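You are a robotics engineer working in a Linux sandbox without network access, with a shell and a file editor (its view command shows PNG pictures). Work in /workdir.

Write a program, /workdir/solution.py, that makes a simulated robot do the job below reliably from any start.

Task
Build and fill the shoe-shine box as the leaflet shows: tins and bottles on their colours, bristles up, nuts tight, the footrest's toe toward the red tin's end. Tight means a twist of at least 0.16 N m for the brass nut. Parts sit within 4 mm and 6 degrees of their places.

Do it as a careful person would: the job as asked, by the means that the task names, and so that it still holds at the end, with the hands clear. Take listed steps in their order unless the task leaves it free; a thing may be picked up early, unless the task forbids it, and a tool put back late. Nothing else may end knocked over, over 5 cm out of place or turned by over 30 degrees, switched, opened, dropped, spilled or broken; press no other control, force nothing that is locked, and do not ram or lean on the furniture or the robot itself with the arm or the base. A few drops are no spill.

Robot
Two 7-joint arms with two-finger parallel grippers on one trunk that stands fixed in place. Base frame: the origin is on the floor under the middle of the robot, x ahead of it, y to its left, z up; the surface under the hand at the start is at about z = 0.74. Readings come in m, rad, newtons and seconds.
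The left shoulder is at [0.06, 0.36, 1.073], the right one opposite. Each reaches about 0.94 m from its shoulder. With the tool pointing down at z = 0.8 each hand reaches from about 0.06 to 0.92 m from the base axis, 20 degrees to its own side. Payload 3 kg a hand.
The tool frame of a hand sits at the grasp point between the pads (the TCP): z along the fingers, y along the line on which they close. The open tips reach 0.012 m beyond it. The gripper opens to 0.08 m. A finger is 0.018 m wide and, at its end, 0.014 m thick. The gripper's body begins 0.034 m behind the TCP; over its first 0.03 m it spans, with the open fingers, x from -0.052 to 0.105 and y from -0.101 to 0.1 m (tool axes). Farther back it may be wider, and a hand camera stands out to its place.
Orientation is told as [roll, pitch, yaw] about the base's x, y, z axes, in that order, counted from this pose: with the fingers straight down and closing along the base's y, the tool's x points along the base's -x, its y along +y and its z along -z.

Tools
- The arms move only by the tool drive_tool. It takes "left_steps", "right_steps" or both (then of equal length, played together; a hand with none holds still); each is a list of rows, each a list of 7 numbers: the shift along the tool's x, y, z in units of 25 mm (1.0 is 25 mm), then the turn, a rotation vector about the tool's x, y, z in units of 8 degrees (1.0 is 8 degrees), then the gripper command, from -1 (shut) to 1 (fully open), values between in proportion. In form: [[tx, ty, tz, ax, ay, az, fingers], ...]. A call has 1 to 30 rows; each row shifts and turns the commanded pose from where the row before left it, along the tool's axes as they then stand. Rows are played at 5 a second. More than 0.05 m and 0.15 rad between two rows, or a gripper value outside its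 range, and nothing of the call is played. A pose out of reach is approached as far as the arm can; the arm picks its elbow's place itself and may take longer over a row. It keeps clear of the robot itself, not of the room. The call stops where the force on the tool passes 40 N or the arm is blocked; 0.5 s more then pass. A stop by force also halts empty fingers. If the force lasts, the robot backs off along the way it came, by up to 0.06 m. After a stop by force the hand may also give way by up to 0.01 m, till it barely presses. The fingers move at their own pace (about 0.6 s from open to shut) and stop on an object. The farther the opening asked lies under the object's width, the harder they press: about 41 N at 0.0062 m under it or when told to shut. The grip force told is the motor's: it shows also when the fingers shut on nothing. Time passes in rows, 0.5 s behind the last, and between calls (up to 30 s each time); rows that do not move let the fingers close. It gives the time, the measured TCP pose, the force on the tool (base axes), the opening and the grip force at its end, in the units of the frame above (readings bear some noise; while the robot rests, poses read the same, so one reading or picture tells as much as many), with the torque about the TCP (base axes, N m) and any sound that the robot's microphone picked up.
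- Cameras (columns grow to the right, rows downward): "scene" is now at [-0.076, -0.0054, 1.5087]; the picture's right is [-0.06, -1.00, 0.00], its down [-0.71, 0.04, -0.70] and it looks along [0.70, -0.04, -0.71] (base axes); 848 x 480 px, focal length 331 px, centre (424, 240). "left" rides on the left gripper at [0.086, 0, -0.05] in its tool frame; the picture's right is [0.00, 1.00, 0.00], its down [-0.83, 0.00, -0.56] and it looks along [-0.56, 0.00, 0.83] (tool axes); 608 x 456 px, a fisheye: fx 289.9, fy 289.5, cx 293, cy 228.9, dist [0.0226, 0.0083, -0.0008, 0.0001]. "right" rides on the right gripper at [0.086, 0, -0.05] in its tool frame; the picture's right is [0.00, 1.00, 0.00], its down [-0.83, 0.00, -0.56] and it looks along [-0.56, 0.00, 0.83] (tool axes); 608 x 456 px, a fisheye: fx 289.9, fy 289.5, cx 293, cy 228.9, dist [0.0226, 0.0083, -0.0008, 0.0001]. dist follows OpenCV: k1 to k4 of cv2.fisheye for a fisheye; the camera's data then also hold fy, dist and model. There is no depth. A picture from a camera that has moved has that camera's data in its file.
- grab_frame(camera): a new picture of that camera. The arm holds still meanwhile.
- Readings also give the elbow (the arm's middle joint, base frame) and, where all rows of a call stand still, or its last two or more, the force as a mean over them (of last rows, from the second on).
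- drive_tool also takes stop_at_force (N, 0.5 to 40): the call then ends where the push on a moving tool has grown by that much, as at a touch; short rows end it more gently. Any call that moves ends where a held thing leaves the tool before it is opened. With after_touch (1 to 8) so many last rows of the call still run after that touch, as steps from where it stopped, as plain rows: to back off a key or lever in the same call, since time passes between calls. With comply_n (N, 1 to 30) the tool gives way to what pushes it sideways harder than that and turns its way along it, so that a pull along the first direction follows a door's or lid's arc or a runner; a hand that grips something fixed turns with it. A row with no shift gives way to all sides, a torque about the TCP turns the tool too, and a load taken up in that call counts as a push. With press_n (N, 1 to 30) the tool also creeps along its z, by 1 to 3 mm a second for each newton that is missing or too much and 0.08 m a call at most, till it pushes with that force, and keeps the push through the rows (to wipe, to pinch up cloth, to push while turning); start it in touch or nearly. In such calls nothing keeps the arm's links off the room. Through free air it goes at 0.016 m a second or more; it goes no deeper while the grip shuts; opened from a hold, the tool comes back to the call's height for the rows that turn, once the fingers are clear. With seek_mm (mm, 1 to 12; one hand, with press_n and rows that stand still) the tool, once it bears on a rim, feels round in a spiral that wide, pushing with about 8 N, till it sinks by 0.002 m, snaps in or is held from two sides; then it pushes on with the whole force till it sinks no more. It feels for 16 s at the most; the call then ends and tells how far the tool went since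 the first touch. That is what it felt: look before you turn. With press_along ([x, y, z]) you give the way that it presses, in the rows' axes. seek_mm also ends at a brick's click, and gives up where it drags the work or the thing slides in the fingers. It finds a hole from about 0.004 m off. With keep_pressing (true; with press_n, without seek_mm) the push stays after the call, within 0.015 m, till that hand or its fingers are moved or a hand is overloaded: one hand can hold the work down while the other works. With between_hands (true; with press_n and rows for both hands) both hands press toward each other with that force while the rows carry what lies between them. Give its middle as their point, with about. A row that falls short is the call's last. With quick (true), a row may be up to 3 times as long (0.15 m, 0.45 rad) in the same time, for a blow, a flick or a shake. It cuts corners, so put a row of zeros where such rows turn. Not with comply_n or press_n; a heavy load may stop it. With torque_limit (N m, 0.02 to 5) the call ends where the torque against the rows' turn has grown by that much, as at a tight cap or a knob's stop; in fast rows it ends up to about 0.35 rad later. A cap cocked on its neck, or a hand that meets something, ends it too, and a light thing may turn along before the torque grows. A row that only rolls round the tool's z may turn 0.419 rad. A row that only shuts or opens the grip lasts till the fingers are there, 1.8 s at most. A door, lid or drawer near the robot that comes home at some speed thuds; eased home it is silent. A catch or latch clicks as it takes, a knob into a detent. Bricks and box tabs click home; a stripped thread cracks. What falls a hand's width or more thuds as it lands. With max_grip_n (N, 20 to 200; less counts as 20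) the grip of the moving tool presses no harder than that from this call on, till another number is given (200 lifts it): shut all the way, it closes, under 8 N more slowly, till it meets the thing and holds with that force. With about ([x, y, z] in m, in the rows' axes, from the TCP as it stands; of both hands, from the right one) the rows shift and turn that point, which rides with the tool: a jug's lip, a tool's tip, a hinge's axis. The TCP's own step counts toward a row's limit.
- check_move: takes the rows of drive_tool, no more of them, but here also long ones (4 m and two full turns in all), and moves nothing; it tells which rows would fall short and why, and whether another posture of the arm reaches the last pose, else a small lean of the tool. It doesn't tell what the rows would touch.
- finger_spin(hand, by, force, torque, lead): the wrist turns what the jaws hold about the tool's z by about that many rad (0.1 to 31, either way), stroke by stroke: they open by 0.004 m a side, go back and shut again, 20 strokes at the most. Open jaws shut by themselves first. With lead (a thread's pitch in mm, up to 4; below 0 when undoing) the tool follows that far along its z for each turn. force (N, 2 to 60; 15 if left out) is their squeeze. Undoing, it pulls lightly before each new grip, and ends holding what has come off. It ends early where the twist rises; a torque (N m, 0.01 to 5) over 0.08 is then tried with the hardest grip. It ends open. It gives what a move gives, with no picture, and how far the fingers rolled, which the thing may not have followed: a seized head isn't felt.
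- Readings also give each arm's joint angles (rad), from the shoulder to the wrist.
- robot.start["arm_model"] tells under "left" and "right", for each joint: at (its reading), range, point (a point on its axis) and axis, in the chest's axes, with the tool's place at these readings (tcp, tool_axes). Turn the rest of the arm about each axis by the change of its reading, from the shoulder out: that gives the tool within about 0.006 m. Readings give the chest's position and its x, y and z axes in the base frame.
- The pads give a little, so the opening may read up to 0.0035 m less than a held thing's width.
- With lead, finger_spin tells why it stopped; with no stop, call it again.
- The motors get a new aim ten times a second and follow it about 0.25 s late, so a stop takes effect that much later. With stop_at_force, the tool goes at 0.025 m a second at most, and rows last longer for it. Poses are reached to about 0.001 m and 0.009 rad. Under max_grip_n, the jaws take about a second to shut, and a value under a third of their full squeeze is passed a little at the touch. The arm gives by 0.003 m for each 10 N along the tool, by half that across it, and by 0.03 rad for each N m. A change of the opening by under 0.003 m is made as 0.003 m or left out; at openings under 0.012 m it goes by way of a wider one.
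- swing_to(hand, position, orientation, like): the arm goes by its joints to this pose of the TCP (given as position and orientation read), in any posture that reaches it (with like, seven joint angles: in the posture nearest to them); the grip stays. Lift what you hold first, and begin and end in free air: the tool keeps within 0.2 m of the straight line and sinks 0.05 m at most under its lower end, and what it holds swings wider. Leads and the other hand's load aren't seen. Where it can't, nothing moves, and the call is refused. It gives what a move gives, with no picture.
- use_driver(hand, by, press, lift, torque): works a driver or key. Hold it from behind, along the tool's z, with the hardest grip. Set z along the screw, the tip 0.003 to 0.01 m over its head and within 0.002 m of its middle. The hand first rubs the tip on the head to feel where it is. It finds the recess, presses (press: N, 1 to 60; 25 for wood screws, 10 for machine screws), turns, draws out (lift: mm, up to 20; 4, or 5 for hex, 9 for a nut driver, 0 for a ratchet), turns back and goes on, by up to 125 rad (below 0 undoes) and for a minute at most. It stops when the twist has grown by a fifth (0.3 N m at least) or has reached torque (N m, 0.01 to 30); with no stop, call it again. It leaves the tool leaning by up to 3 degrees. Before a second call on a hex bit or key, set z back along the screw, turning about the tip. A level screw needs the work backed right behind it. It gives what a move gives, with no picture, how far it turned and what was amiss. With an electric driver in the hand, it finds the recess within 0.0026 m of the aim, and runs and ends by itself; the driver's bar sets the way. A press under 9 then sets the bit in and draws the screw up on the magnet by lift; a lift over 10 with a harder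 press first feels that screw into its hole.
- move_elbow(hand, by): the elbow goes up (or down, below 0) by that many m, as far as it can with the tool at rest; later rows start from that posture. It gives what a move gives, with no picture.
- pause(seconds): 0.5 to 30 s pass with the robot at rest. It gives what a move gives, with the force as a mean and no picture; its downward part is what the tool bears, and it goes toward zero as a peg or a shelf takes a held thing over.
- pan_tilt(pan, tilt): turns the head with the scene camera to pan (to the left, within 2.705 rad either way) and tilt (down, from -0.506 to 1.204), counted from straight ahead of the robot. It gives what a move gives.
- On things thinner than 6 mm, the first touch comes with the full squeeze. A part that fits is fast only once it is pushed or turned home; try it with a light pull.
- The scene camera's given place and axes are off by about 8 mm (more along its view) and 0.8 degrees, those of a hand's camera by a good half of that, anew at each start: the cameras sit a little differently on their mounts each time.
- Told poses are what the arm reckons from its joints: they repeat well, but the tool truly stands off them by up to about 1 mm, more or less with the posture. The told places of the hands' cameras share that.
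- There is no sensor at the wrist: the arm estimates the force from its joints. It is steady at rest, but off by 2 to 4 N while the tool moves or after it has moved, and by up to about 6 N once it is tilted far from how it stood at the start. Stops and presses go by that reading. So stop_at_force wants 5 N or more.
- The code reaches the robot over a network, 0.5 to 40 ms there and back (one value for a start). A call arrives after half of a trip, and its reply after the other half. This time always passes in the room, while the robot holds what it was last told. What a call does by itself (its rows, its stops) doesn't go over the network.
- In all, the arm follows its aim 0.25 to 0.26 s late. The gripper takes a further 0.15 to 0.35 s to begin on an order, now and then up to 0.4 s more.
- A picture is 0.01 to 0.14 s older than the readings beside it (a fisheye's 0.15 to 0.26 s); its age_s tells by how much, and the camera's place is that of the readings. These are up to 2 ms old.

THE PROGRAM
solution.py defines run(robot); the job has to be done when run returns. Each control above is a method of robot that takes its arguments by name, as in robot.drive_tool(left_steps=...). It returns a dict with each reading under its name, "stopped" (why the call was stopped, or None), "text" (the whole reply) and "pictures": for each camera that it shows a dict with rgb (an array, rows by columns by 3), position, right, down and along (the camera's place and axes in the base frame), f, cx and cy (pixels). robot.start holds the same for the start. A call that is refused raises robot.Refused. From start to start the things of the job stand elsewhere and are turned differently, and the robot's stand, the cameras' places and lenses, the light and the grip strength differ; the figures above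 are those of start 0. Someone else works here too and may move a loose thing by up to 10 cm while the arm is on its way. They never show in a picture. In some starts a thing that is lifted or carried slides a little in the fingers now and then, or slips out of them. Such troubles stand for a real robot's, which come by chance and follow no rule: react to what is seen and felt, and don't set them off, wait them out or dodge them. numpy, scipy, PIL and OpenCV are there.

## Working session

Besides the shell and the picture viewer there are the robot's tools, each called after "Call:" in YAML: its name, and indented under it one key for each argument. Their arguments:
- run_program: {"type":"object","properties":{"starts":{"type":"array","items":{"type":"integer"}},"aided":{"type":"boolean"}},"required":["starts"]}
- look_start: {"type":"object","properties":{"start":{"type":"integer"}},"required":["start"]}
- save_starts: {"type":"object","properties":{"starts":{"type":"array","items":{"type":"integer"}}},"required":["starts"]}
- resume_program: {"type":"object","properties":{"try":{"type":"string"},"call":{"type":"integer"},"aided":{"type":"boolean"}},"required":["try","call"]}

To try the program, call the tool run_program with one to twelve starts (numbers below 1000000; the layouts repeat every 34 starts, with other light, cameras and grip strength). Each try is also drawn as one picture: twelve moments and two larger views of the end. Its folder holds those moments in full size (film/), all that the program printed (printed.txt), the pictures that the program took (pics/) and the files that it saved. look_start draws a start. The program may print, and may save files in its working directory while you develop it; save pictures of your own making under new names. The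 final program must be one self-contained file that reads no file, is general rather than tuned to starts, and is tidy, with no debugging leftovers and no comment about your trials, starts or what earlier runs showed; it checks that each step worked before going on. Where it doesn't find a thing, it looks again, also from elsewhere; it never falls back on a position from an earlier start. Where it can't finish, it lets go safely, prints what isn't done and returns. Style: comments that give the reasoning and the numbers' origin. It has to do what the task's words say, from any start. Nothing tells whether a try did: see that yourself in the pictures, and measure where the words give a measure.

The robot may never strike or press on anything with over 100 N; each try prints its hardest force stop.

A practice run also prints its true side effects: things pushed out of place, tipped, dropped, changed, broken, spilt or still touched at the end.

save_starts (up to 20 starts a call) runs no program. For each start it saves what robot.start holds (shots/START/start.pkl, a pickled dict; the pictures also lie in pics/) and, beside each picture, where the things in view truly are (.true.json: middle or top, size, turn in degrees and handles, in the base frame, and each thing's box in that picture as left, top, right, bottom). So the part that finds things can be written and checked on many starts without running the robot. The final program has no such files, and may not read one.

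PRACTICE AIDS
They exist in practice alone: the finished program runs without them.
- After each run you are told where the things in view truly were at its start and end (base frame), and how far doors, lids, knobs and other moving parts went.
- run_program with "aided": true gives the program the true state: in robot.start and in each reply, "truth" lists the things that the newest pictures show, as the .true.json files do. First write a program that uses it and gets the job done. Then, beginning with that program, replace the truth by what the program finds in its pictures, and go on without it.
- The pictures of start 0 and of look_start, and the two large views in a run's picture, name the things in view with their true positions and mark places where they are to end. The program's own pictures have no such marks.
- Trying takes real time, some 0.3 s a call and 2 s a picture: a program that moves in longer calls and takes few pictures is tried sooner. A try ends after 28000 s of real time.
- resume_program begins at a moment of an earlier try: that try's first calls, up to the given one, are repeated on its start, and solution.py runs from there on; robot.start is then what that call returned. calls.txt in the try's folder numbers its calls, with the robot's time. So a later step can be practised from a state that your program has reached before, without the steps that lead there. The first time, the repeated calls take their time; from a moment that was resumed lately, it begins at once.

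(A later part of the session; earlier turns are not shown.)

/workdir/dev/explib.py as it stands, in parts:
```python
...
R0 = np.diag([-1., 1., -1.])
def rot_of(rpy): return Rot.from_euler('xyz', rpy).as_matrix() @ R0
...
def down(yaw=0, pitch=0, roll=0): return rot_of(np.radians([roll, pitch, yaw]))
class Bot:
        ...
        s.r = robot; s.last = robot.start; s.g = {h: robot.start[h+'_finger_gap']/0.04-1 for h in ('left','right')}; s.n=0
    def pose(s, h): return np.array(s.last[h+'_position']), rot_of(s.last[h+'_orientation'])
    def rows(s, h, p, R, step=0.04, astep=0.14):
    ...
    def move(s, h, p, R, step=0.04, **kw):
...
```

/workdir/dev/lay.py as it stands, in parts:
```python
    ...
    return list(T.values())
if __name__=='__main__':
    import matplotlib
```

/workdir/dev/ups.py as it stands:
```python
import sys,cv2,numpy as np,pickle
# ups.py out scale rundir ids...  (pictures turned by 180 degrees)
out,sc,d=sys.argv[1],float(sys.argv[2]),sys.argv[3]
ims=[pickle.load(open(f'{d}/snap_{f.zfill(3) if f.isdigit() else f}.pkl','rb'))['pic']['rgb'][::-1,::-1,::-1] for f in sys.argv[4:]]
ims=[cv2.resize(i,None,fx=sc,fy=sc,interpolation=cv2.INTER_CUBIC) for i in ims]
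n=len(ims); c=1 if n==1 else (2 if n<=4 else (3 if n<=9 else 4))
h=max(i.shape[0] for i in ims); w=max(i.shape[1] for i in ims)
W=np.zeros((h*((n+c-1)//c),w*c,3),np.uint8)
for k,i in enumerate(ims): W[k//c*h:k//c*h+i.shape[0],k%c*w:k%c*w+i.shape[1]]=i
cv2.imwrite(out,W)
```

```bash
cd /workdir; cat > dev/vis0.py <<'E'
import numpy as np, cv2, pickle
from scipy.spatial.transform import Rotation as Rot
class Cam:
    def __init__(s, pic, d=np.zeros(6)):
        s.rgb=pic['rgb']; s.pic=pic
        M=np.stack([pic['right'],pic['down'],pic['along']],1); U,_,V=np.linalg.svd(M); s.R0=U@V; s.p0=np.array(pic['position'],float)
        s.f=np.array([pic['f'],pic.get('fy',pic['f'])]); s.c=np.array([pic['cx'],pic['cy']]); s.k=pic.get('dist')
        s.set(d)
    def set(s,d):
        s.R=s.R0@Rot.from_rotvec(d[3:6]).as_matrix(); s.p=s.p0+s.R0@d[:3]; return s
    def proj(s,P):
        Q=(np.asarray(P,float)-s.p)@s.R
        if s.k is None: return Q[...,:2]/Q[...,2:]*s.f+s.c
        r=np.hypot(Q[...,0],Q[...,1])+1e-12; t=np.arctan2(r,Q[...,2]); t2=t*t; k=s.k
        td=t*(1+t2*(k[0]+t2*(k[1]+t2*(k[2]+t2*k[3]))))
        return Q[...,:2]*(td/r)[...,None]*s.f+s.c
    def ray(s,uv):
        q=(np.asarray(uv,float)-s.c)/s.f
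        if s.k is None: d=np.concatenate([q,np.ones_like(q[...,:1])],-1); d/=np.linalg.norm(d,axis=-1,keepdims=True); return d@s.R.T
        td=np.linalg.norm(q,axis=-1)+1e-12; t=td.copy(); k=s.k
        for _ in range(8):
            t2=t*t; t=td/(1+t2*(k[0]+t2*(k[1]+t2*(k[2]+t2*k[3]))))
        d=np.concatenate([q*(np.sin(t)/td)[...,None],np.cos(t)[...,None]],-1)
        return d@s.R.T
    def hit(s,uv,z):
        d=s.ray(uv); return s.p+d*((z-s.p[2])/d[...,2])[...,None]
    def plane(s,o,a,b,w,h,interp=cv2.INTER_CUBIC):
        u,v=np.meshgrid(np.arange(w),np.arange(h))
        P=np.array(o)+u[...,None]*np.array(a)+v[...,None]*np.array(b)
        m=s.proj(P).astype(np.float32)
        return cv2.remap(s.rgb,m[...,0],m[...,1],interp)
    def top(s,x0,x1,y0,y1,z,res,grid=None):
        """x up, y to the left"""
        w,h=int(round((y1-y0)/res)),int(round((x1-x0)/res))
        im=s.plane([x1,y1,z],[0,-res,0],[-res,0,0],w,h)
        return im
def load(run,i):
    return pickle.load(open(f'/workdir/runs/{run}/snap_{str(i).zfill(3)}.pkl','rb'))
def gridlines(im,a0,da,b0,db,step,la=1000):
    """a along columns, b along rows; ticks each step"""
    im=np.ascontiguousarray(im); h,w=im.shape[:2]; ov=im.copy()
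    for (v0,dv,n,ax) in ((a0,da,w,0),(b0,db,h,1)):
        lo,hi=sorted((v0,v0+dv*n))
        for k in range(int(np.ceil(lo/step)),int(np.floor(hi/step))+1):
            p=int(round((k*step-v0)/dv))
            if ax==0: cv2.line(ov,(p,0),(p,h),(0,255,255),1); cv2.putText(im,f'{k*step*la:.0f}',(p+2,12),0,0.4,(0,255,0),1);cv2.putText(ov,f'{k*step*la:.0f}',(p+2,12),0,0.4,(0,255,0),1)
            else: cv2.line(ov,(0,p),(w,p),(0,255,255),1); cv2.putText(im,f'{k*step*la:.0f}',(2,p-2),0,0.4,(0,255,0),1);cv2.putText(ov,f'{k*step*la:.0f}',(2,p-2),0,0.4,(0,255,0),1)
    return cv2.addWeighted(im,0.75,ov,0.25,0)
def sheet(out,ims,c=None):
    n=len(ims); c=c or (1 if n==1 else (2 if n<=4 else (3 if n<=9 else 4)))
    h=max(i.shape[0] for i in ims); w=max(i.shape[1] for i in ims)
    W=np.zeros((h*((n+c-1)//c),w*c,3),np.uint8)
    for k,i in enumerate(ims): W[k//c*h:k//c*h+i.shape[0],k%c*w:k%c*w+i.shape[1]]=i if i.ndim==3 else i[...,None]
    cv2.imwrite(out,W[...,::-1])
E
cat > dev/cal0.py <<'E'
from vis0 import *
from scipy.optimize import least_squares
cams={i:Cam(load('004_start0',i)['pic']) for i in range(7,23)}
ims=[gridlines(cams[i].top(0.555,0.755,-0.2,0.12,0.766,0.0004),0.12,-0.0004,0.755,-0.0004,0.02) for i in (7,11,14,9)]
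sheet('/tmp/a.png',ims)
E
cd dev; python3 cal0.py
```

```text
(no output)
```

View /tmp/a.png

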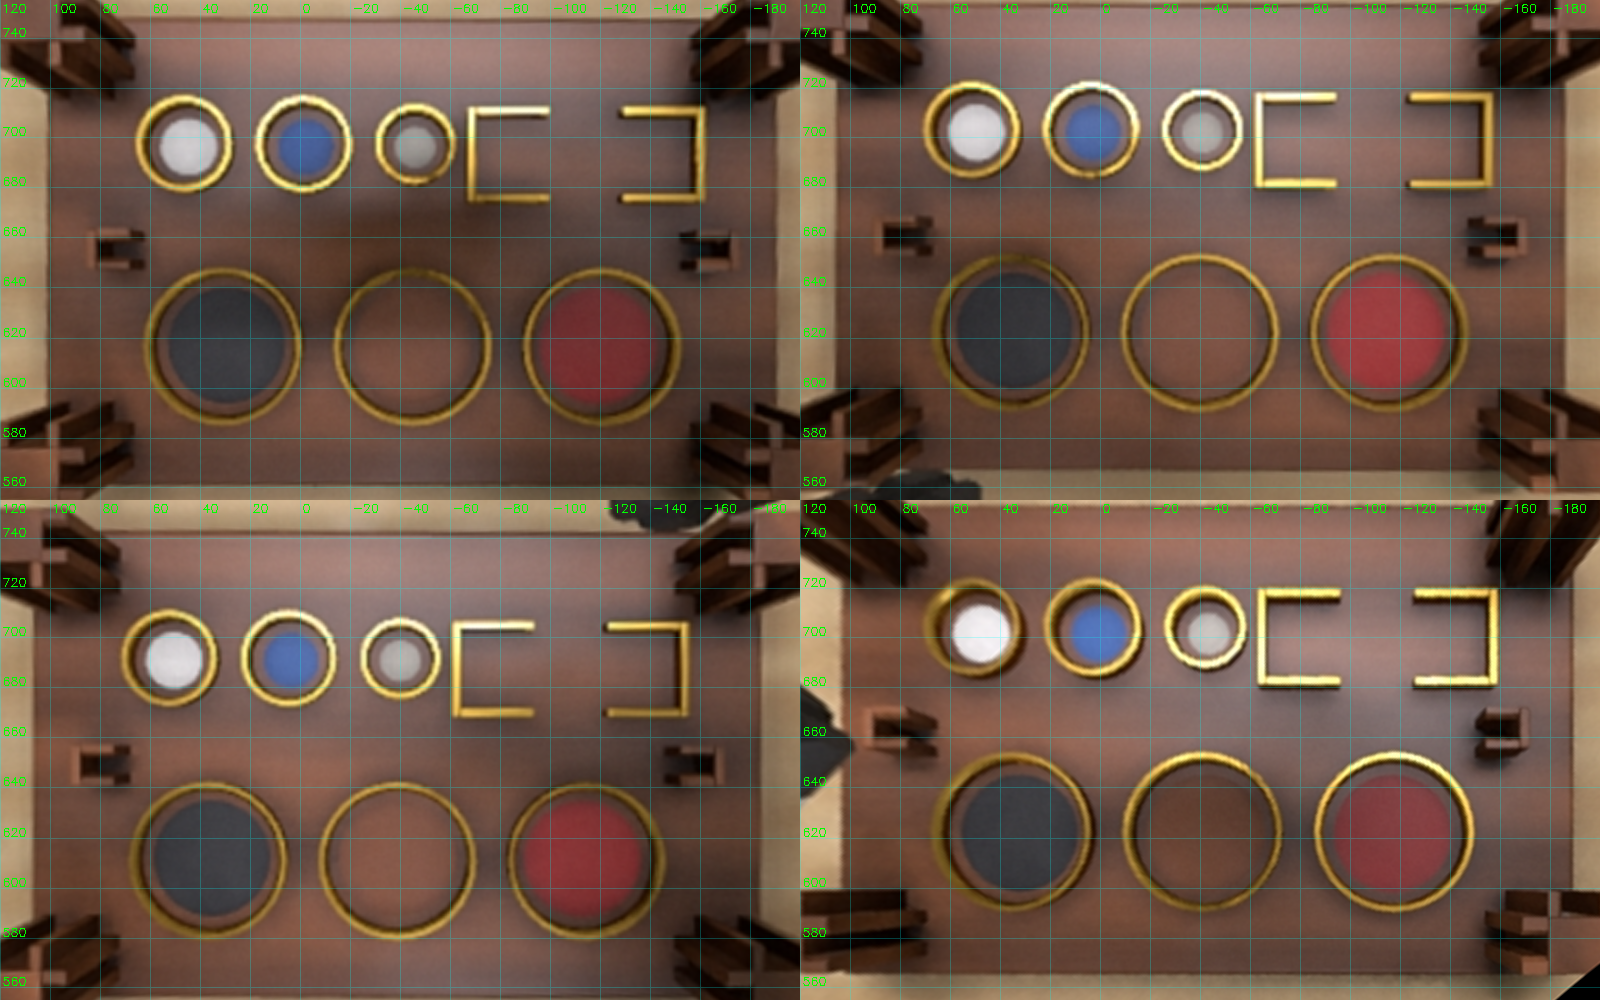

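```bash
cd /workdir/dev; cat > cal0.py <<'E'
from vis0 import *
from scipy.optimize import least_squares
from scipy.ndimage import map_coordinates
cams={i:Cam(load('004_start0',i)['pic']) for i in list(range(7,20))}
# discs: x,y,z,r
D=np.array([[.695,.050,.766,.0112],[.695,.003,.766,.0112],[.695,-.040,.766,.008],[.617,.035,.766,.023],[.617,-.115,.766,.023],
 [.495,.09,.776,.004],[.495,-.17,.776,.004],[.495,-.01,.776,.0045],[.495,-.07,.776,.0045]])
def samp(cam,uv):
    im=cam.rgb.astype(np.float32)
    return cv2.remap(im,uv[...,0].astype(np.float32),uv[...,1].astype(np.float32),cv2.INTER_CUBIC)
def measure(cam,d,rng):
    a=np.linspace(0,2*np.pi,36,endpoint=False); e=np.stack([np.cos(a),np.sin(a),0*a],1)
    c=cam.proj(d[:3]); 
    if not(40<c[0]<560 and 15<c[1]<440): return None
    s=np.linspace(-rng,rng,41)
    uv=cam.proj(d[:3]+e[:,None]*(d[3]+s)[None,:,None])
    col=samp(cam,uv); ci=np.median(samp(cam,cam.proj(d[:3]+e*d[3]*0.4)[None]),axis=1)[0]
    dist=np.linalg.norm(col-ci,axis=2)
    g=np.gradient(cv2.GaussianBlur(dist,(5,1),0),axis=1)
    g=g*np.exp(-0.5*(s/rng*1.5)**2)
    k=g.argmax(1); ok=(k>0)&(k<40)
    return uv[np.arange(36),k][ok]
def resid(x,obs):
    d=x[:6]; Dd=x[6:].reshape(-1,4); out=[]
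    for c in cams.values(): c.set(d)
    for (i,j,uv) in obs:
        P=cams[i].hit(uv,Dd[j,2]); out.append((np.hypot(*(P[:,:2]-Dd[j,:2]).T)-Dd[j,3])*1000)
    return np.concatenate(out)
# coarse: centroids of blue and red
x=np.r_[np.zeros(6),D.ravel()]
ob=[]
for i,c in cams.items():
    for j,f in ((1,lambda r,g,b:(b>r+40)),(4,lambda r,g,b:(r>1.9*g)&(b>0.9*g)&(r>80))):
        res=0.0005; im=c.top(D[j,0]-.035,D[j,0]+.035,D[j,1]-.035,D[j,1]+.035,.766,res).astype(float)
        m=f(*im.transpose(2,0,1)); A=m.sum()*res*res/(np.pi*D[j,3]**2)
        if 0.85<A<1.15:
            v,u=np.nonzero(m); ob.append((i,j,c.proj([D[j,0]+.035-v.mean()*res,D[j,1]+.035-u.mean()*res,.766])))
def r0(y):
    return np.concatenate([cams[i].set(y[:6]).proj(y[6:9] if j==1 else y[9:12])-uv for i,j,uv in ob]+[y[:3]/0.01,y[3:6]/0.02])
s=least_squares(r0,np.r_[np.zeros(6),D[1,:3],D[4,:3]],loss='soft_l1'); print(len(ob),s.x.round(4),s.fun.std())
x[:6]=s.x[:6]
for it,rng in enumerate([.003,.002,.0015,.0012]):
    Dd=x[6:].reshape(-1,4); obs=[]
    for i,c in cams.items():
        c.set(x[:6])
        for j in range(len(D)):
            if i in(15,16,17,18,19) and j<5: continue
            m=measure(c,Dd[j],rng)
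            if m is not None and len(m)>25: obs.append((i,j,m))
    s=least_squares(resid,x,args=(obs,),loss='cauchy',f_scale=0.3,x_scale=0.001); x=s.x
    print(len(obs),np.median(abs(s.fun)),(x[:3]*1000).round(2),np.degrees(x[3:6]).round(2))
print((x[6:].reshape(-1,4)*1000).round(2))
np.save('d0.npy',x[:6])
for i,c in cams.items():
    Dd=x[6:].reshape(-1,4); o=[]
    for (ii,j,uv) in obs:
        if ii==i:
            P=c.hit(uv,Dd[j,2])[:,:2]-Dd[j,:2]
            f=least_squares(lambda q:(np.hypot(*(P*1000-q[:2]).T)-q[2]),[0,0,Dd[j,3]*1000],loss='cauchy',f_scale=.3).x; o.append(f'{j}:{f[0]:.1f},{f[1]:.1f}')
    print(i,' '.join(o))
E
python3 cal0.py
```

```text
24 [ 5.900e-03 -3.000e-04  2.600e-03 -2.900e-03 -2.600e-03 -2.300e-03
  6.960e-01  2.800e-03  7.674e-01  6.180e-01 -1.121e-01  7.682e-01] 0.4900067103811119
78 0.27307811238571134 [ 5.54 -0.27  2.1 ] [-0.16 -0.06 -0.09]
78 0.23498422647002992 [ 5.5  -0.3   1.97] [-0.16 -0.05 -0.07]
78 0.20373541818782295 [ 5.55 -0.24  1.98] [-0.15 -0.06 -0.07]
78 0.18320488604721755 [ 5.6  -0.28  2.05] [-0.15 -0.07 -0.06]
[[ 696.27   49.22  766.83   11.16]
 [ 696.27    3.22  765.81   11.28]
 [ 696.23  -40.17  766.65    8.04]
 [ 617.82   34.38  766.37   23.31]
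 [ 617.58 -112.68  766.98   23.05]
 [ 495.18   89.    777.      3.56]
 [ 494.83 -167.3   776.89    3.56]
 [ 495.07   -8.96  776.75    4.2 ]
 [ 494.92  -69.07  776.63    4.18]]
7 0:0.0,-0.0 1:-0.0,-0.3 2:0.2,-0.1 3:0.4,-0.2 4:0.1,-0.2 5:-0.0,-0.1 6:0.0,-0.1 7:-0.0,-0.0 8:-0.0,-0.1
8 0:0.0,-0.1 1:0.0,-0.0 2:0.0,-0.1 3:-0.2,-0.2 4:-0.0,0.0 5:-0.2,-0.1 6:-0.1,0.1
9 0:0.4,0.5 1:-0.1,0.2 2:0.5,0.3 3:0.5,0.8 4:0.1,0.2 5:-0.0,0.2 7:0.0,0.2 8:0.1,0.2
10 0:-0.0,-0.0 1:0.0,-0.0 2:-0.2,-0.0 3:-0.1,0.1 4:-0.1,-0.0 5:0.3,0.2 6:-0.1,-0.1 7:-0.2,-0.2 8:-0.2,-0.3
11 0:-0.0,-0.1 1:0.1,-0.1 2:0.0,0.0 3:0.1,-0.1 4:0.0,-0.1 5:-0.2,-0.3 6:0.1,-0.1 7:-0.1,-0.2 8:0.0,-0.2
12 0:-0.4,0.6 1:-0.0,0.3 2:-0.3,0.4 3:-0.4,0.5 4:-0.2,0.2 6:-0.5,0.5 7:-0.6,0.7 8:-0.6,0.6
13 0:0.2,-0.1 1:0.0,-0.1 2:0.1,-0.1 3:0.1,-0.1 4:0.1,-0.1 5:0.0,0.1 6:-0.2,-0.2 7:0.1,0.0 8:-0.1,-0.0
14 0:-0.2,-0.1 1:-0.2,0.0 2:-0.2,-0.1 3:-0.1,0.0 4:-0.1,0.1 5:-0.1,-0.1 6:0.2,0.1 7:-0.0,-0.0 8:-0.1,0.0
15 6:0.3,0.2 7:0.1,0.0 8:0.3,0.1
16 
17 
18 5:0.5,0.0 7:0.4,0.1 8:0.4,0.3
19 5:-0.2,-0.0 6:-0.0,-0.1 7:-0.1,-0.1 8:-0.0,-0.1
```

```bash
cd /workdir/dev; cat > m1.py <<'E'
from vis0 import *
d=np.load('d0.npy')
cams={i:Cam(load('004_start0',i)['pic'],d) for i in list(range(7,23))}
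C=np.array([.655,-.0391])
def gam(im): return (255*(im/255.)**0.6).astype(np.uint8)
def T(i,x0,x1,y0,y1,z,res=0.0001,st=0.005):
    im=gam(cams[i].top(C[0]+x0,C[0]+x1,C[1]+y0,C[1]+y1,z,res))
    im=gridlines(im,y1,-res,x1,-res,st); cv2.putText(im,f'{i} z{z}',(200,im.shape[0]-8),0,0.6,(255,255,255),1); return im
if __name__=='__main__':
    sheet('/tmp/a.png',[T(i,-.1,-.05,-.15,-.1,z) for z in (0.81,0.816) for i in (15,11,13,7)],4)
E
python3 m1.py
```

```text
(no output)
```

View /tmp/a.png

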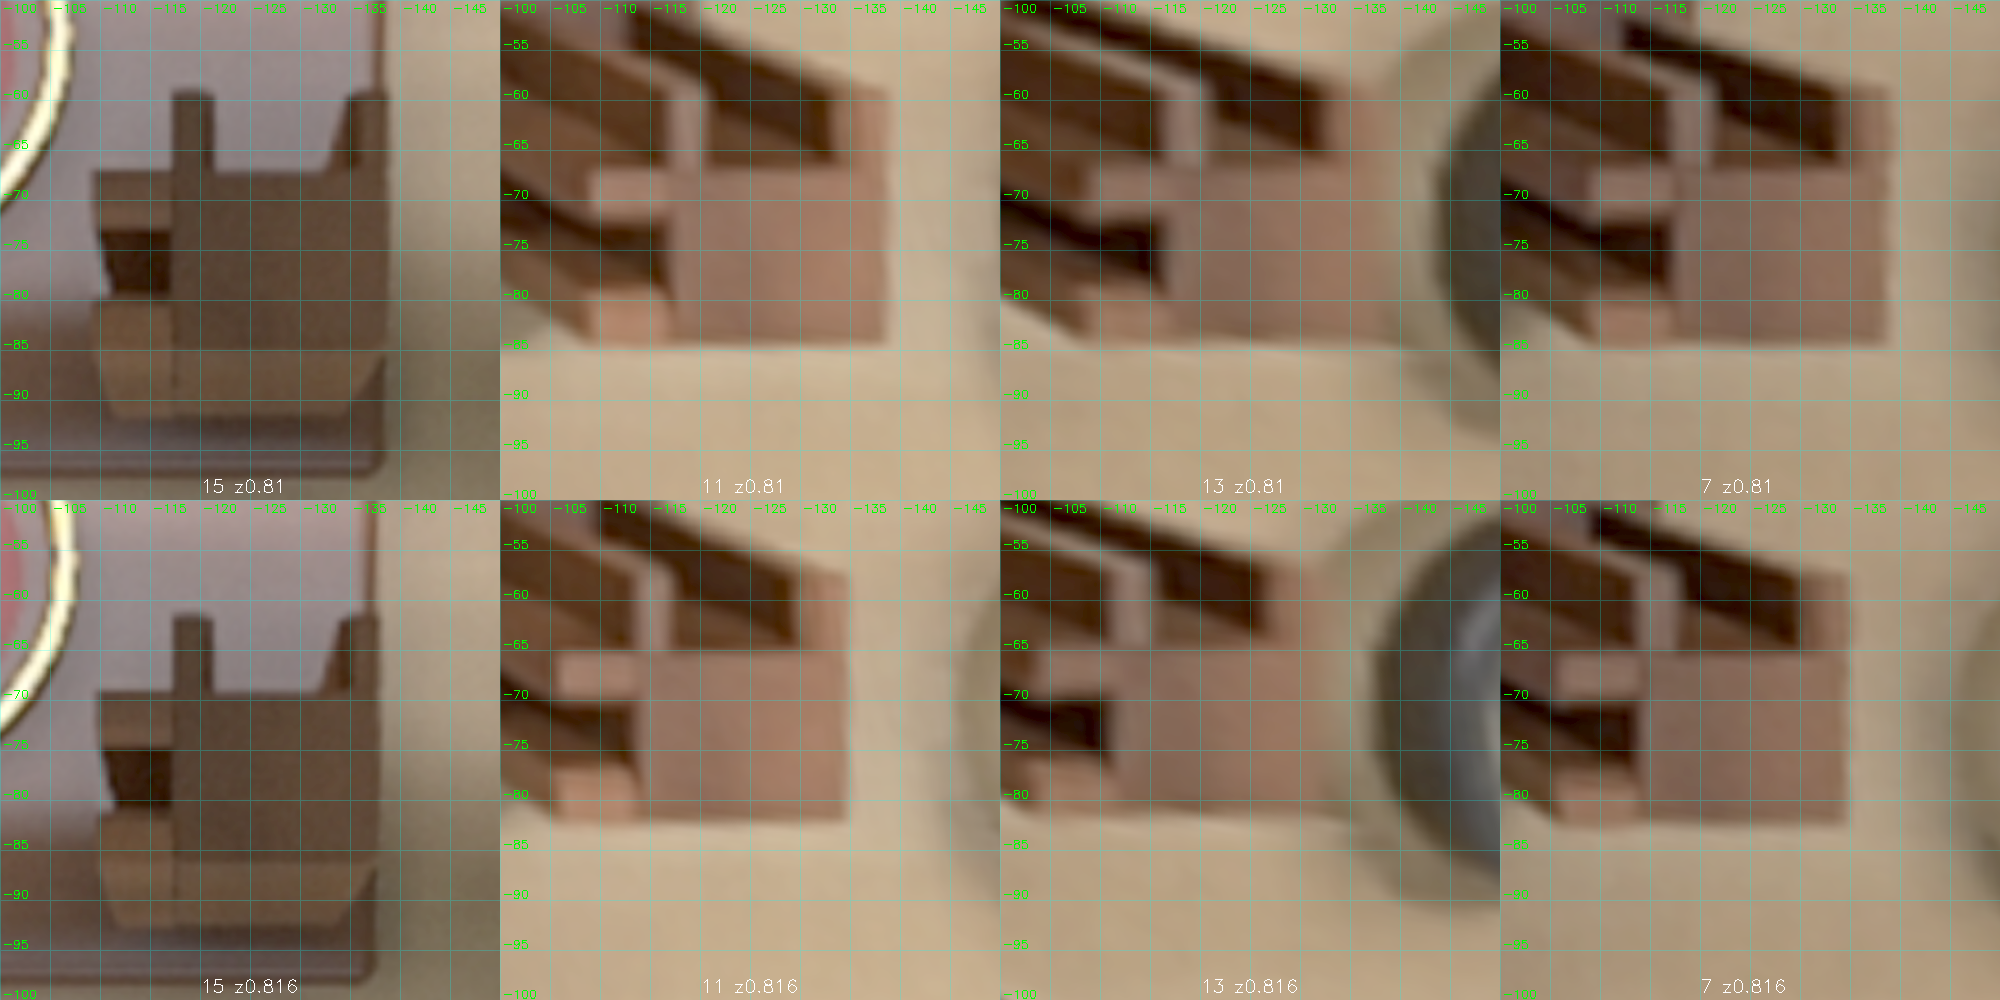

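```bash
cd /workdir
cat > dev/e4.py <<'E'
def lookpose(target, dist, yaw, elev):
    R = down(yaw=yaw, pitch=elev-55.84)
    along = R @ np.array([-0.56,0,0.83]); along/=np.linalg.norm(along)
    cam = np.array(target) - along*dist
    return cam - R @ np.array([0.086,0,-0.05]), R
def run(robot):
    b = Bot(robot)
    def snap(h):
        b.last=robot.pause(seconds=0.5); b.snap(h)
    # left calibration
    b.move('right',[0.45,-0.45,1.1],down())
    for yaw,elev,d in [(0,80,0.25),(-90,80,0.27),(60,80,0.27)]:
        p,R=lookpose([0.655,-0.04,0.77],d,yaw,elev); b.move('left',p+[0,0,0.03],R); snap('left')
    b.move('left',[0.5,0.25,1.1],down())
    p,R=lookpose([0.5,-0.15,1.14],0.27,-90,5); b.move('left',p,R)
    for yaw,g in [(0,1),(90,1),(90,-1),(-90,0),(-45,1)]:
        b.g['right']=g
        b.move('right',[0.5,-0.15,1.1],down(yaw=yaw)); b.move('right',[0.5,-0.15,1.1],down(yaw=yaw),); b.last=robot.pause(seconds=1); snap('left')
    b.g['right']=1
    b.move('right',[0.5,-0.1,1.15],down(roll=60)); snap('left')
E
cat dev/explib.py dev/e4.py > solution.py
```

```text
(no output)
```

Call:
run_program:
  starts: [0]
  aided: true

```text
start 0: the program ran to its end; ended at 49 s after 40 calls; force stops 0; side effects: none; picture: runs/006_start0/film.png
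truly, at the start (base frame, m): side board middle [0.54, 0.26, 0.773], turned -90.0 degrees; end board middle [0.66, 0.215, 0.821], turned -90.0 degrees; side board middle [0.59, 0.26, 0.773], turned -90.0 degrees; end board middle [0.745, 0.315, 0.821], turned -90.0 degrees; pale divider middle [0.49, 0.26, 0.768], turned -90.0 degrees; small black polish tin middle [0.565, -0.255, 0.763], turned -90.0 degrees; small brown polish tin middle [0.509, -0.332, 0.763], turned 161.0 degrees; small red polish tin middle [0.566, -0.46, 0.763], turned 140.0 degrees; white lotion bottle middle [0.633, -0.249, 0.791], turned -88.0 degrees; blue lotion bottle middle [0.722, -0.336, 0.791], turned 122.0 degrees; round dauber middle [0.839, -0.297, 0.75], turned 87.0 degrees; buffing brush middle [0.717, -0.429, 0.768], turned -88.0 degrees; bridge board middle [0.495, -0.04, 0.769], turned -90.0 degrees; cast footrest middle [0.655, -0.382, 0.778], turned -90.0 degrees; brass nut middle [0.496, -0.458, 0.76], turned -52.0 degrees; brass nut middle [0.486, -0.266, 0.76], turned -47.0 degrees
truly, at the end (base frame, m): side board middle [0.54, 0.26, 0.773], turned -90.0 degrees; end board middle [0.66, 0.215, 0.821], turned -90.0 degrees; side board middle [0.59, 0.26, 0.773], turned -90.0 degrees; end board middle [0.745, 0.315, 0.821], turned -90.0 degrees; pale divider middle [0.49, 0.26, 0.768], turned -90.0 degrees; small black polish tin middle [0.565, -0.255, 0.763], turned -90.0 degrees; small brown polish tin middle [0.509, -0.332, 0.763], turned 161.0 degrees; small red polish tin middle [0.566, -0.46, 0.763], turned 140.0 degrees; white lotion bottle middle [0.633, -0.249, 0.791], turned -88.0 degrees; blue lotion bottle middle [0.722, -0.336, 0.791], turned 122.0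 degrees; round dauber middle [0.839, -0.297, 0.75], turned 87.0 degrees; buffing brush middle [0.717, -0.429, 0.768], turned -88.0 degrees; bridge board middle [0.495, -0.04, 0.769], turned -90.0 degrees; cast footrest middle [0.655, -0.382, 0.778], turned -90.0 degrees; brass nut middle [0.496, -0.458, 0.76], turned -52.0 degrees; brass nut middle [0.486, -0.266, 0.76], turned -47.0 degrees
move right [ 0.45 -0.45  1.1 ] err [ 0.2 -0.1  0. ] [0. 0. 0.] None [0.4, -0.3, -0.2] [] 2.3
move left [ 0.6702 -0.04    0.9655] err [-3.7  6.8  5.1] [ 0.11 -0.95  0.24] None [0.0, -1.2, 1.8] [] 4.4
move left [ 0.655  -0.0518  0.9852] err [ 10.5  19.1 -14.5] [-0.72 -0.87 88.75] None [0.8, -1.5, 1.7] [] 6.1
move left [ 0.6609 -0.0298  0.9852] err [ 0.3  0.8 -0.5] [ 0.11  0.24 -0.01] None [1.3, -1.7, 0.9] [] 9.3
move left [0.5  0.25 1.1 ] err [-1.3  0.3 -1.5] [-0.23 -0.29  0.06] None [0.2, 0.2, 0.2] [] 12.8
move left [0.5    0.0258 1.1994] err [ 1.2 -0.8 -0.1] [-0.15  0.   -0.07] None [2.7, -1.9, 0.5] [] 15.9
move right [ 0.5  -0.15  1.1 ] err [-1.  -0.6 -0.1] [0. 0. 0.] None [0.3, 0.2, -0.1] [] 18.7
move right [ 0.5  -0.15  1.1 ] err [-0.1  0.1  0. ] [0. 0. 0.] None [0.9, 0.2, 0.0] [] 20.2
move right [ 0.5  -0.15  1.1 ] err [-0.2  0.4  0.1] [-0.11  0.11  0.07] None [-0.2, 0.1, -0.3] [] 25.6
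move right [ 0.5  -0.15  1.1 ] err [-0.1  0.3  0.1] [-0.11  0.11 -0.1 ] None [-0.2, 0.1, -0.3] [] 26.3
move right [ 0.5  -0.15  1.1 ] err [-0.2 -0.4 -0.8] [ 0.29 -0.29 -0.22] None [0.1, 0.0, -2.2] [] 30.1
move right [ 0.5  -0.15  1.1 ] err [-0.1  0.5  0.5] [-0.17  0.23  0.3 ] None [-0.4, 0.1, -1.5] [] 30.8
move right [ 0.5  -0.15  1.1 ] err [ 0.5  0.1 -0.1] [ 0.23 -0.23 -0.3 ] None [1.0, 0.2, -0.5] [] 39.0
move right [ 0.5  -0.15  1.1 ] err [-0.7  0.4  0.6] [-0.23  0.23  0.33] None [0.8, -0.5, -1.2] [] 39.7
move right [ 0.5  -0.15  1.1 ] err [-0.4  0.1  0.5] [ -0.04  -0.16 -27.31] None [0.5, 0.0, -2.5] [] 43.6
move right [ 0.5  -0.15  1.1 ] err [-1.2  0.2  0.5] [ -0.14  -0.22 -27.31] None [0.8, -0.3, -2.3] [] 44.3
move right [ 0.5  -0.1   1.15] err [ -2.3 -48.6 -48.3] [-51.59  37.42 -65.37] None [1.2, -0.5, -2.1] [] 47.5
```

```bash
cd /workdir; python3 dev/ups.py /tmp/a.png 1.05 runs/006_start0 4 5 6 7 8 9
```

```text
(no output)
```

View /tmp/a.png

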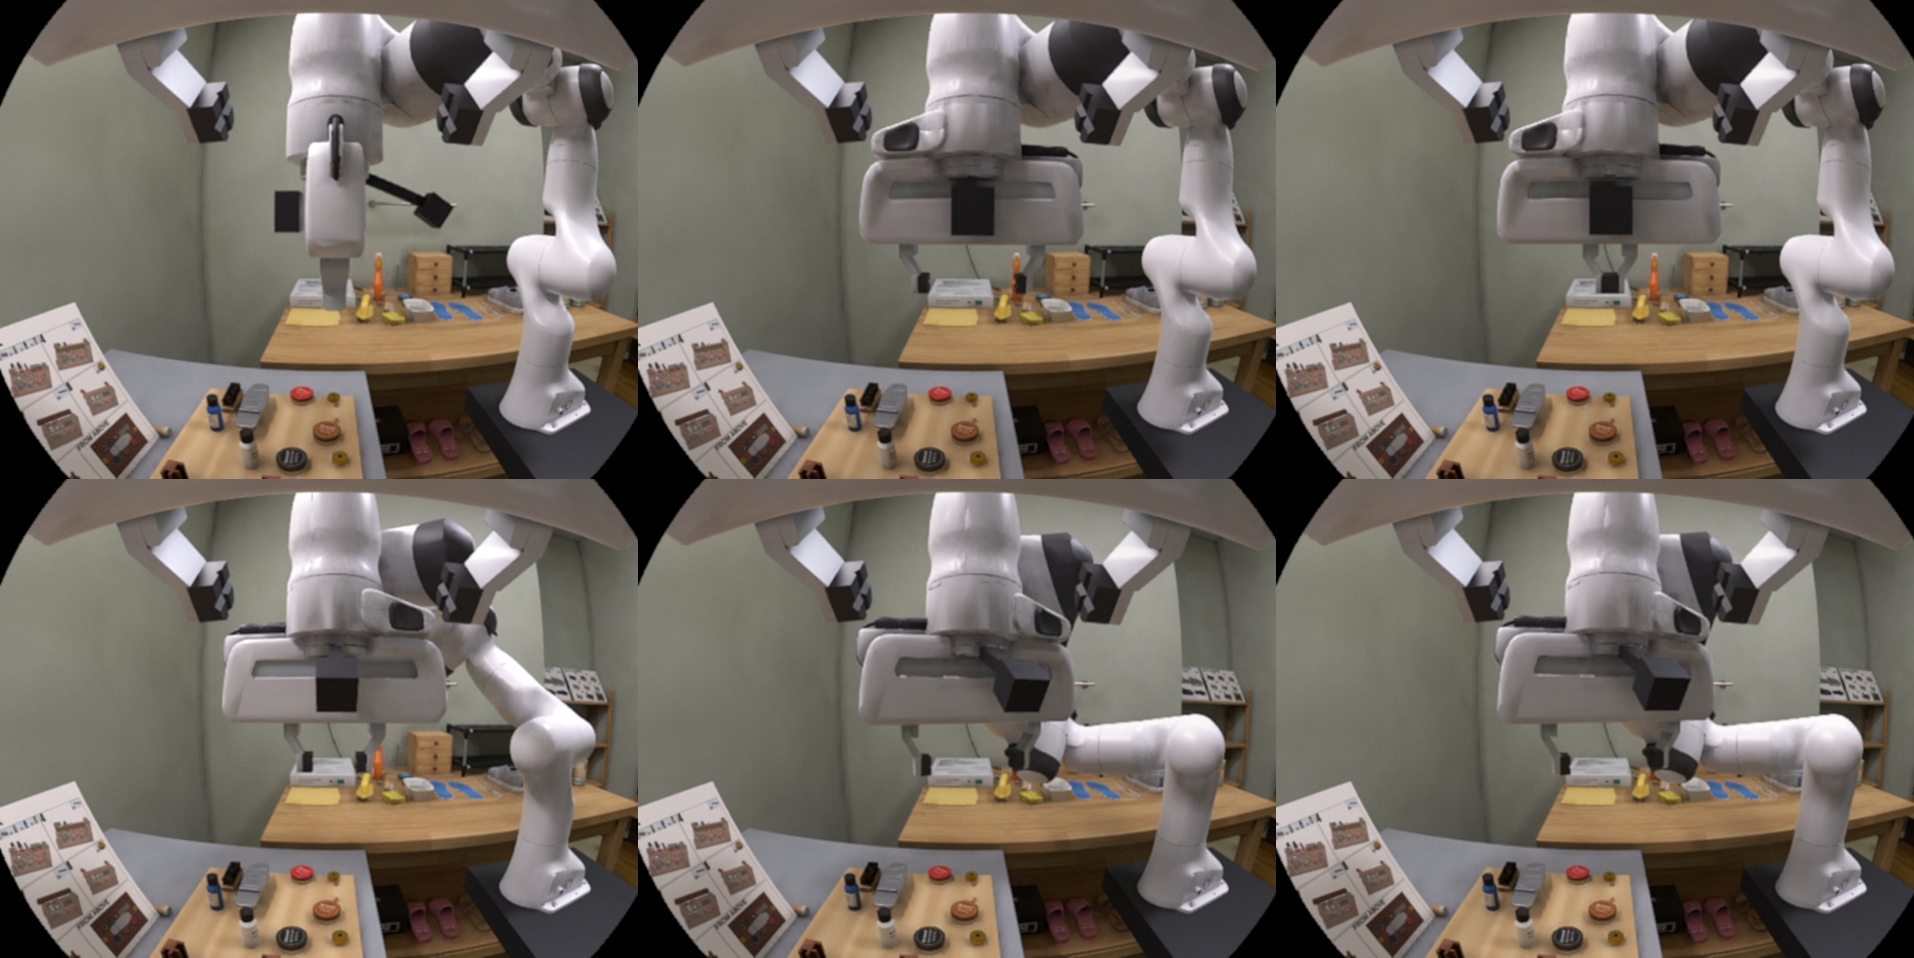

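```bash
cd /workdir/dev; cat > m2.py <<'E'
from vis0 import *
from explib import rot_of
from scipy.optimize import least_squares
cams={i:Cam(load('006_start0',i)['pic']) for i in range(1,10)}
D=np.array([[.69627,.0483,.766],[.69627,.0023,.766],[.6177,-.1136,.766]]); rr=[.0112,.0112,.023]
ob=[]
for i in (1,2,3):
    c=cams[i]
    for j,f in ((0,lambda r,g,b:(b>170)),(1,lambda r,g,b:(b>r+40)),(2,lambda r,g,b:(r>1.9*g)&(b>0.9*g)&(r>80))):
        res=0.0005; im=c.top(D[j,0]-.035,D[j,0]+.035,D[j,1]-.035,D[j,1]+.035,.766,res).astype(float)
        m=f(*im.transpose(2,0,1)); A=m.sum()*res*res/(np.pi*rr[j]**2)
        if 0.8<A<1.2:
            v,u=np.nonzero(m); ob.append((i,j,c.proj([D[j,0]+.035-v.mean()*res,D[j,1]+.035-u.mean()*res,.766])))
s=least_squares(lambda y:np.concatenate([cams[i].set(y).proj(D[j])-uv for i,j,uv in ob]+[y[:3]/0.005,y[3:6]/0.008]),np.zeros(6)); print(len(ob),s.x,s.fun.std())
ims=[]
for i,ax,off in ((4,0,0.0),(5,1,0),(6,1,0)):
    d=load('006_start0',i); r=d['reading']; p=np.array(r['right_position']); R=rot_of(r['right_orientation']); c=cams[i].set(s.x)
    res=0.0004
    im=c.plane(p-0.125*R[:,ax]-0.2*R[:,2],R[:,ax]*res,R[:,2]*res,625,560)
    ims.append(gridlines(im,-.125,res,-.2,res,0.02))
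for i,ax in ((4,0),(5,1),(6,1)):
    d=load('006_start0',i); r=d['reading']; p=np.array(r['right_position']); R=rot_of(r['right_orientation']); c=cams[i].set(s.x)
    res=0.00015; o=-0.047 if i!=5 else -0.015
    off=R[:,1]*0.05*np.sign((c.p-p)@R[:,1]) if ax==0 else R[:,0]*0.009*np.sign((c.p-p)@R[:,0])
    im=c.plane(p+off+o*R[:,ax]-0.05*R[:,2],R[:,ax]*res,R[:,2]*res,625,460)
    ims.append(gridlines(im,o,res,-.05,res,0.01))
sheet('/tmp/a.png',ims,3)
for i in (1,2,7,8,9):
    r=load('006_start0',i)['reading']; print(r['left_joint angles'],r['right_joint angles'],r['right_finger_gap'])
E
python3 m2.py
```

```text
4 [ 0.00233458 -0.0020456  -0.00890184  0.00143835  0.00296332 -0.005173  ] 0.6106801811424661
[0.466, 1.157, 0.168, 0.464, 0.061, 1.873, 0.574] [-0.094, -0.475, -0.119, 2.471, -0.059, 1.143, -0.175] 0.08
[0.468, 1.154, 0.168, 0.468, 0.054, 1.874, 0.55] [-0.094, -0.475, -0.119, 2.471, -0.059, 1.143, -0.175] 0.08
[0.878, -0.255, -0.374, 2.199, 0.897, 0.908, -1.555] [1.967, -0.878, -1.203, 2.154, -0.808, 1.452, -3.649] 0.04
[0.878, -0.255, -0.374, 2.199, 0.897, 0.908, -1.553] [2.424, -1.721, -0.946, 2.087, -1.384, 2.187, -3.641] 0.08
[0.878, -0.255, -0.374, 2.199, 0.897, 0.908, -1.553] [2.426, -1.717, -0.946, 2.087, -1.381, 2.187, -3.637] 0.08
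```

View /tmp/a.png

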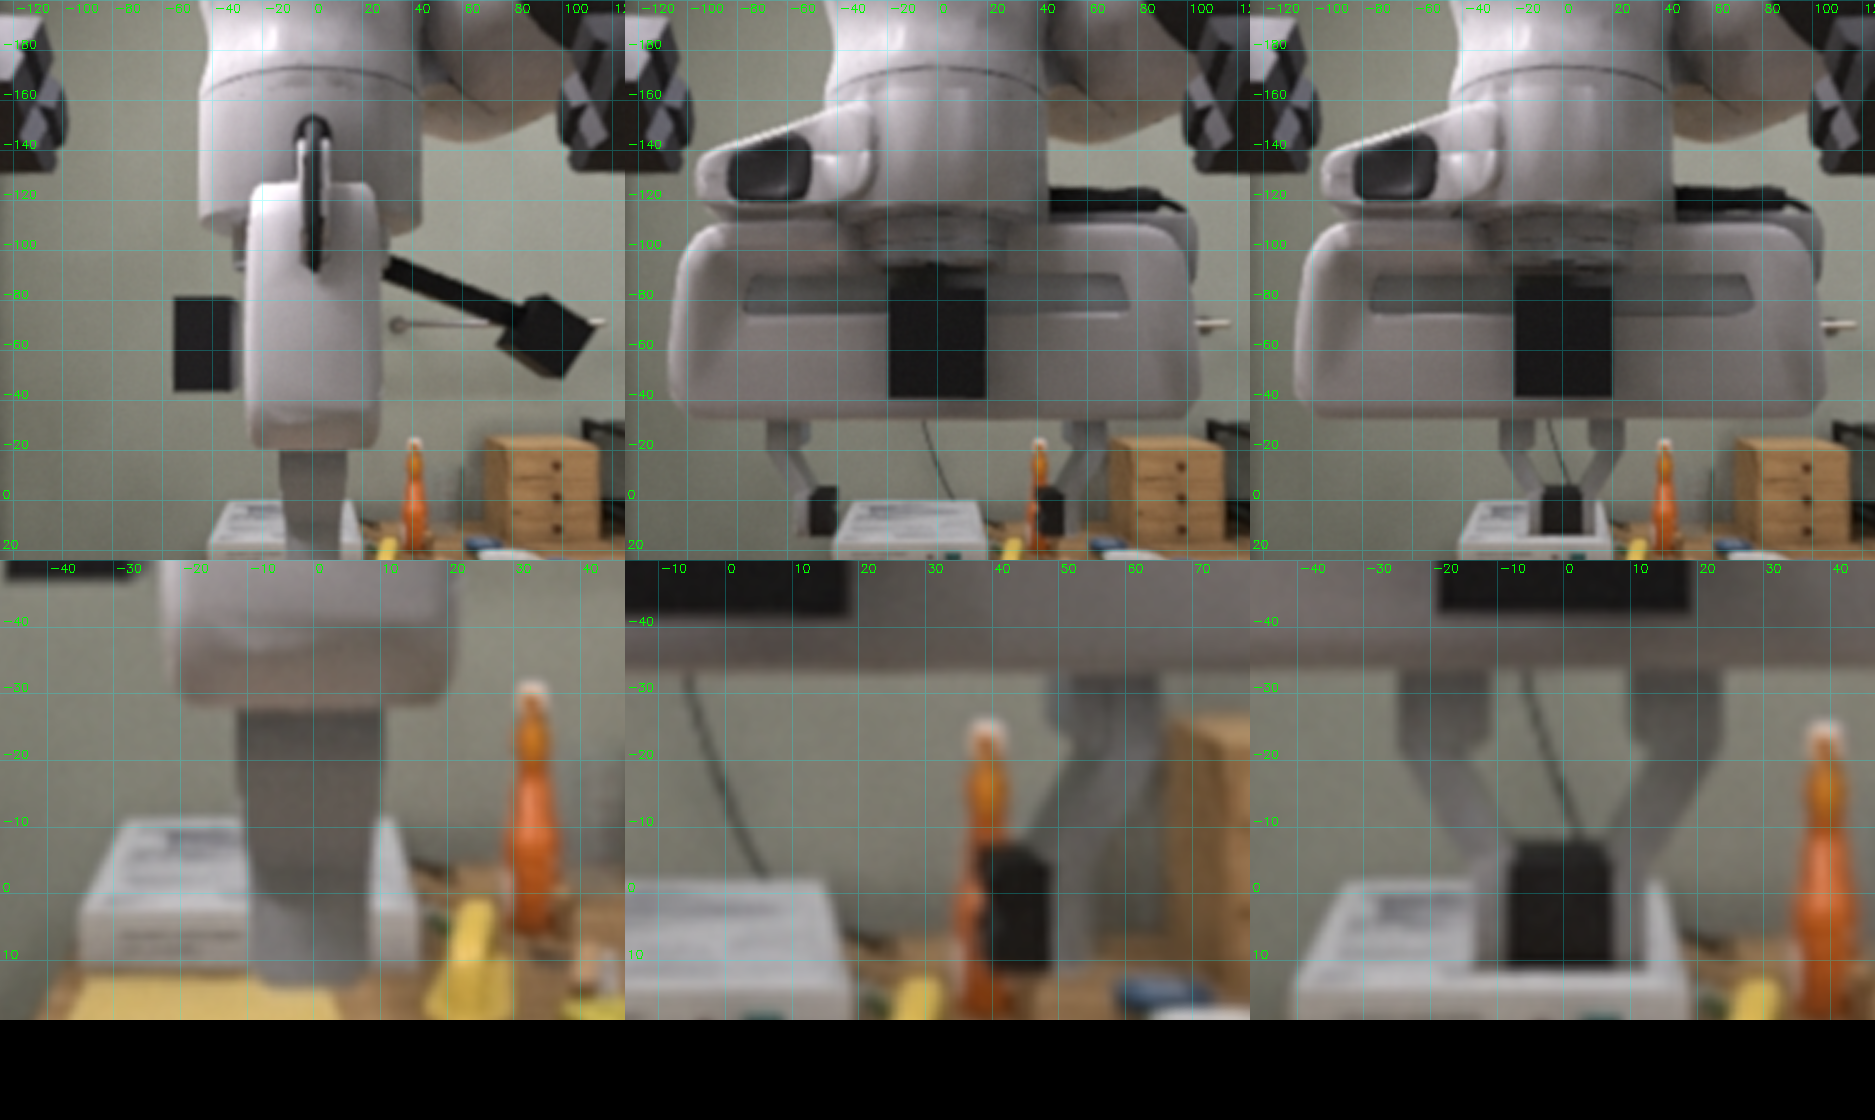

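```bash
cd /workdir
cat > dev/e5.py <<'E'
def run(robot):
    b = Bot(robot)
    br=[t for t in robot.start['truth'] if t['name']=='bridge board'][0]['centre']
    B=np.array([br[0]+0.16,br[1],0.766])
    def snap(h,name):
        b.last=robot.pause(seconds=0.5); b.snap(h,name)
    def go(h,p,R):
        b.move(h,p,R); print('   q',b.last[h+'_joint angles'])
    go('left',[0.42,0.42,1.08],down())
    go('right',[0.42,-0.42,1.08],down())
    snap('scene','scene')
    for h,s in (('right',-1),('left',1)):
        v=B[:2]-[0.06,0.36*s]; az=np.degrees(np.arctan2(v[1],v[0])); u=np.r_[v/np.linalg.norm(v),0]
        go(h,B-0.12*u+[0,0,0.26],down(yaw=az))
        for k,(dy,pitch,back,up) in enumerate([(0,-10,0.14,0.17),(75,10,0.09,0.2),(0,25,0.10,0.2),(-75,10,0.09,0.2)]):
            go(h,B-back*u+[0,0,up],down(yaw=az+dy,pitch=pitch)); snap(h,f'{h}_c{k}')
        if h=='right':
            for k,(x,y,z,yaw,pitch) in enumerate([(-0.13,-0.25,0.20,0,15),(-0.13,-0.41,0.20,0,15),(0.0,-0.41,0.20,0,0),(0.0,-0.25,0.20,0,0)]):
                go(h,B+[x,y,z],down(yaw=yaw,pitch=pitch)); snap(h,f's{k}')
            go(h,[0.42,-0.42,1.08],down())
        else:
            for k,(x,y,z,yaw,pitch) in enumerate([(-0.12,0.30,0.22,0,15),(-0.02,0.28,0.24,0,5)]):
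                go(h,B+[x,y,z],down(yaw=yaw,pitch=pitch)); snap(h,f'r{k}')
E
cat dev/explib.py dev/e5.py > solution.py
```

```text
(no output)
```

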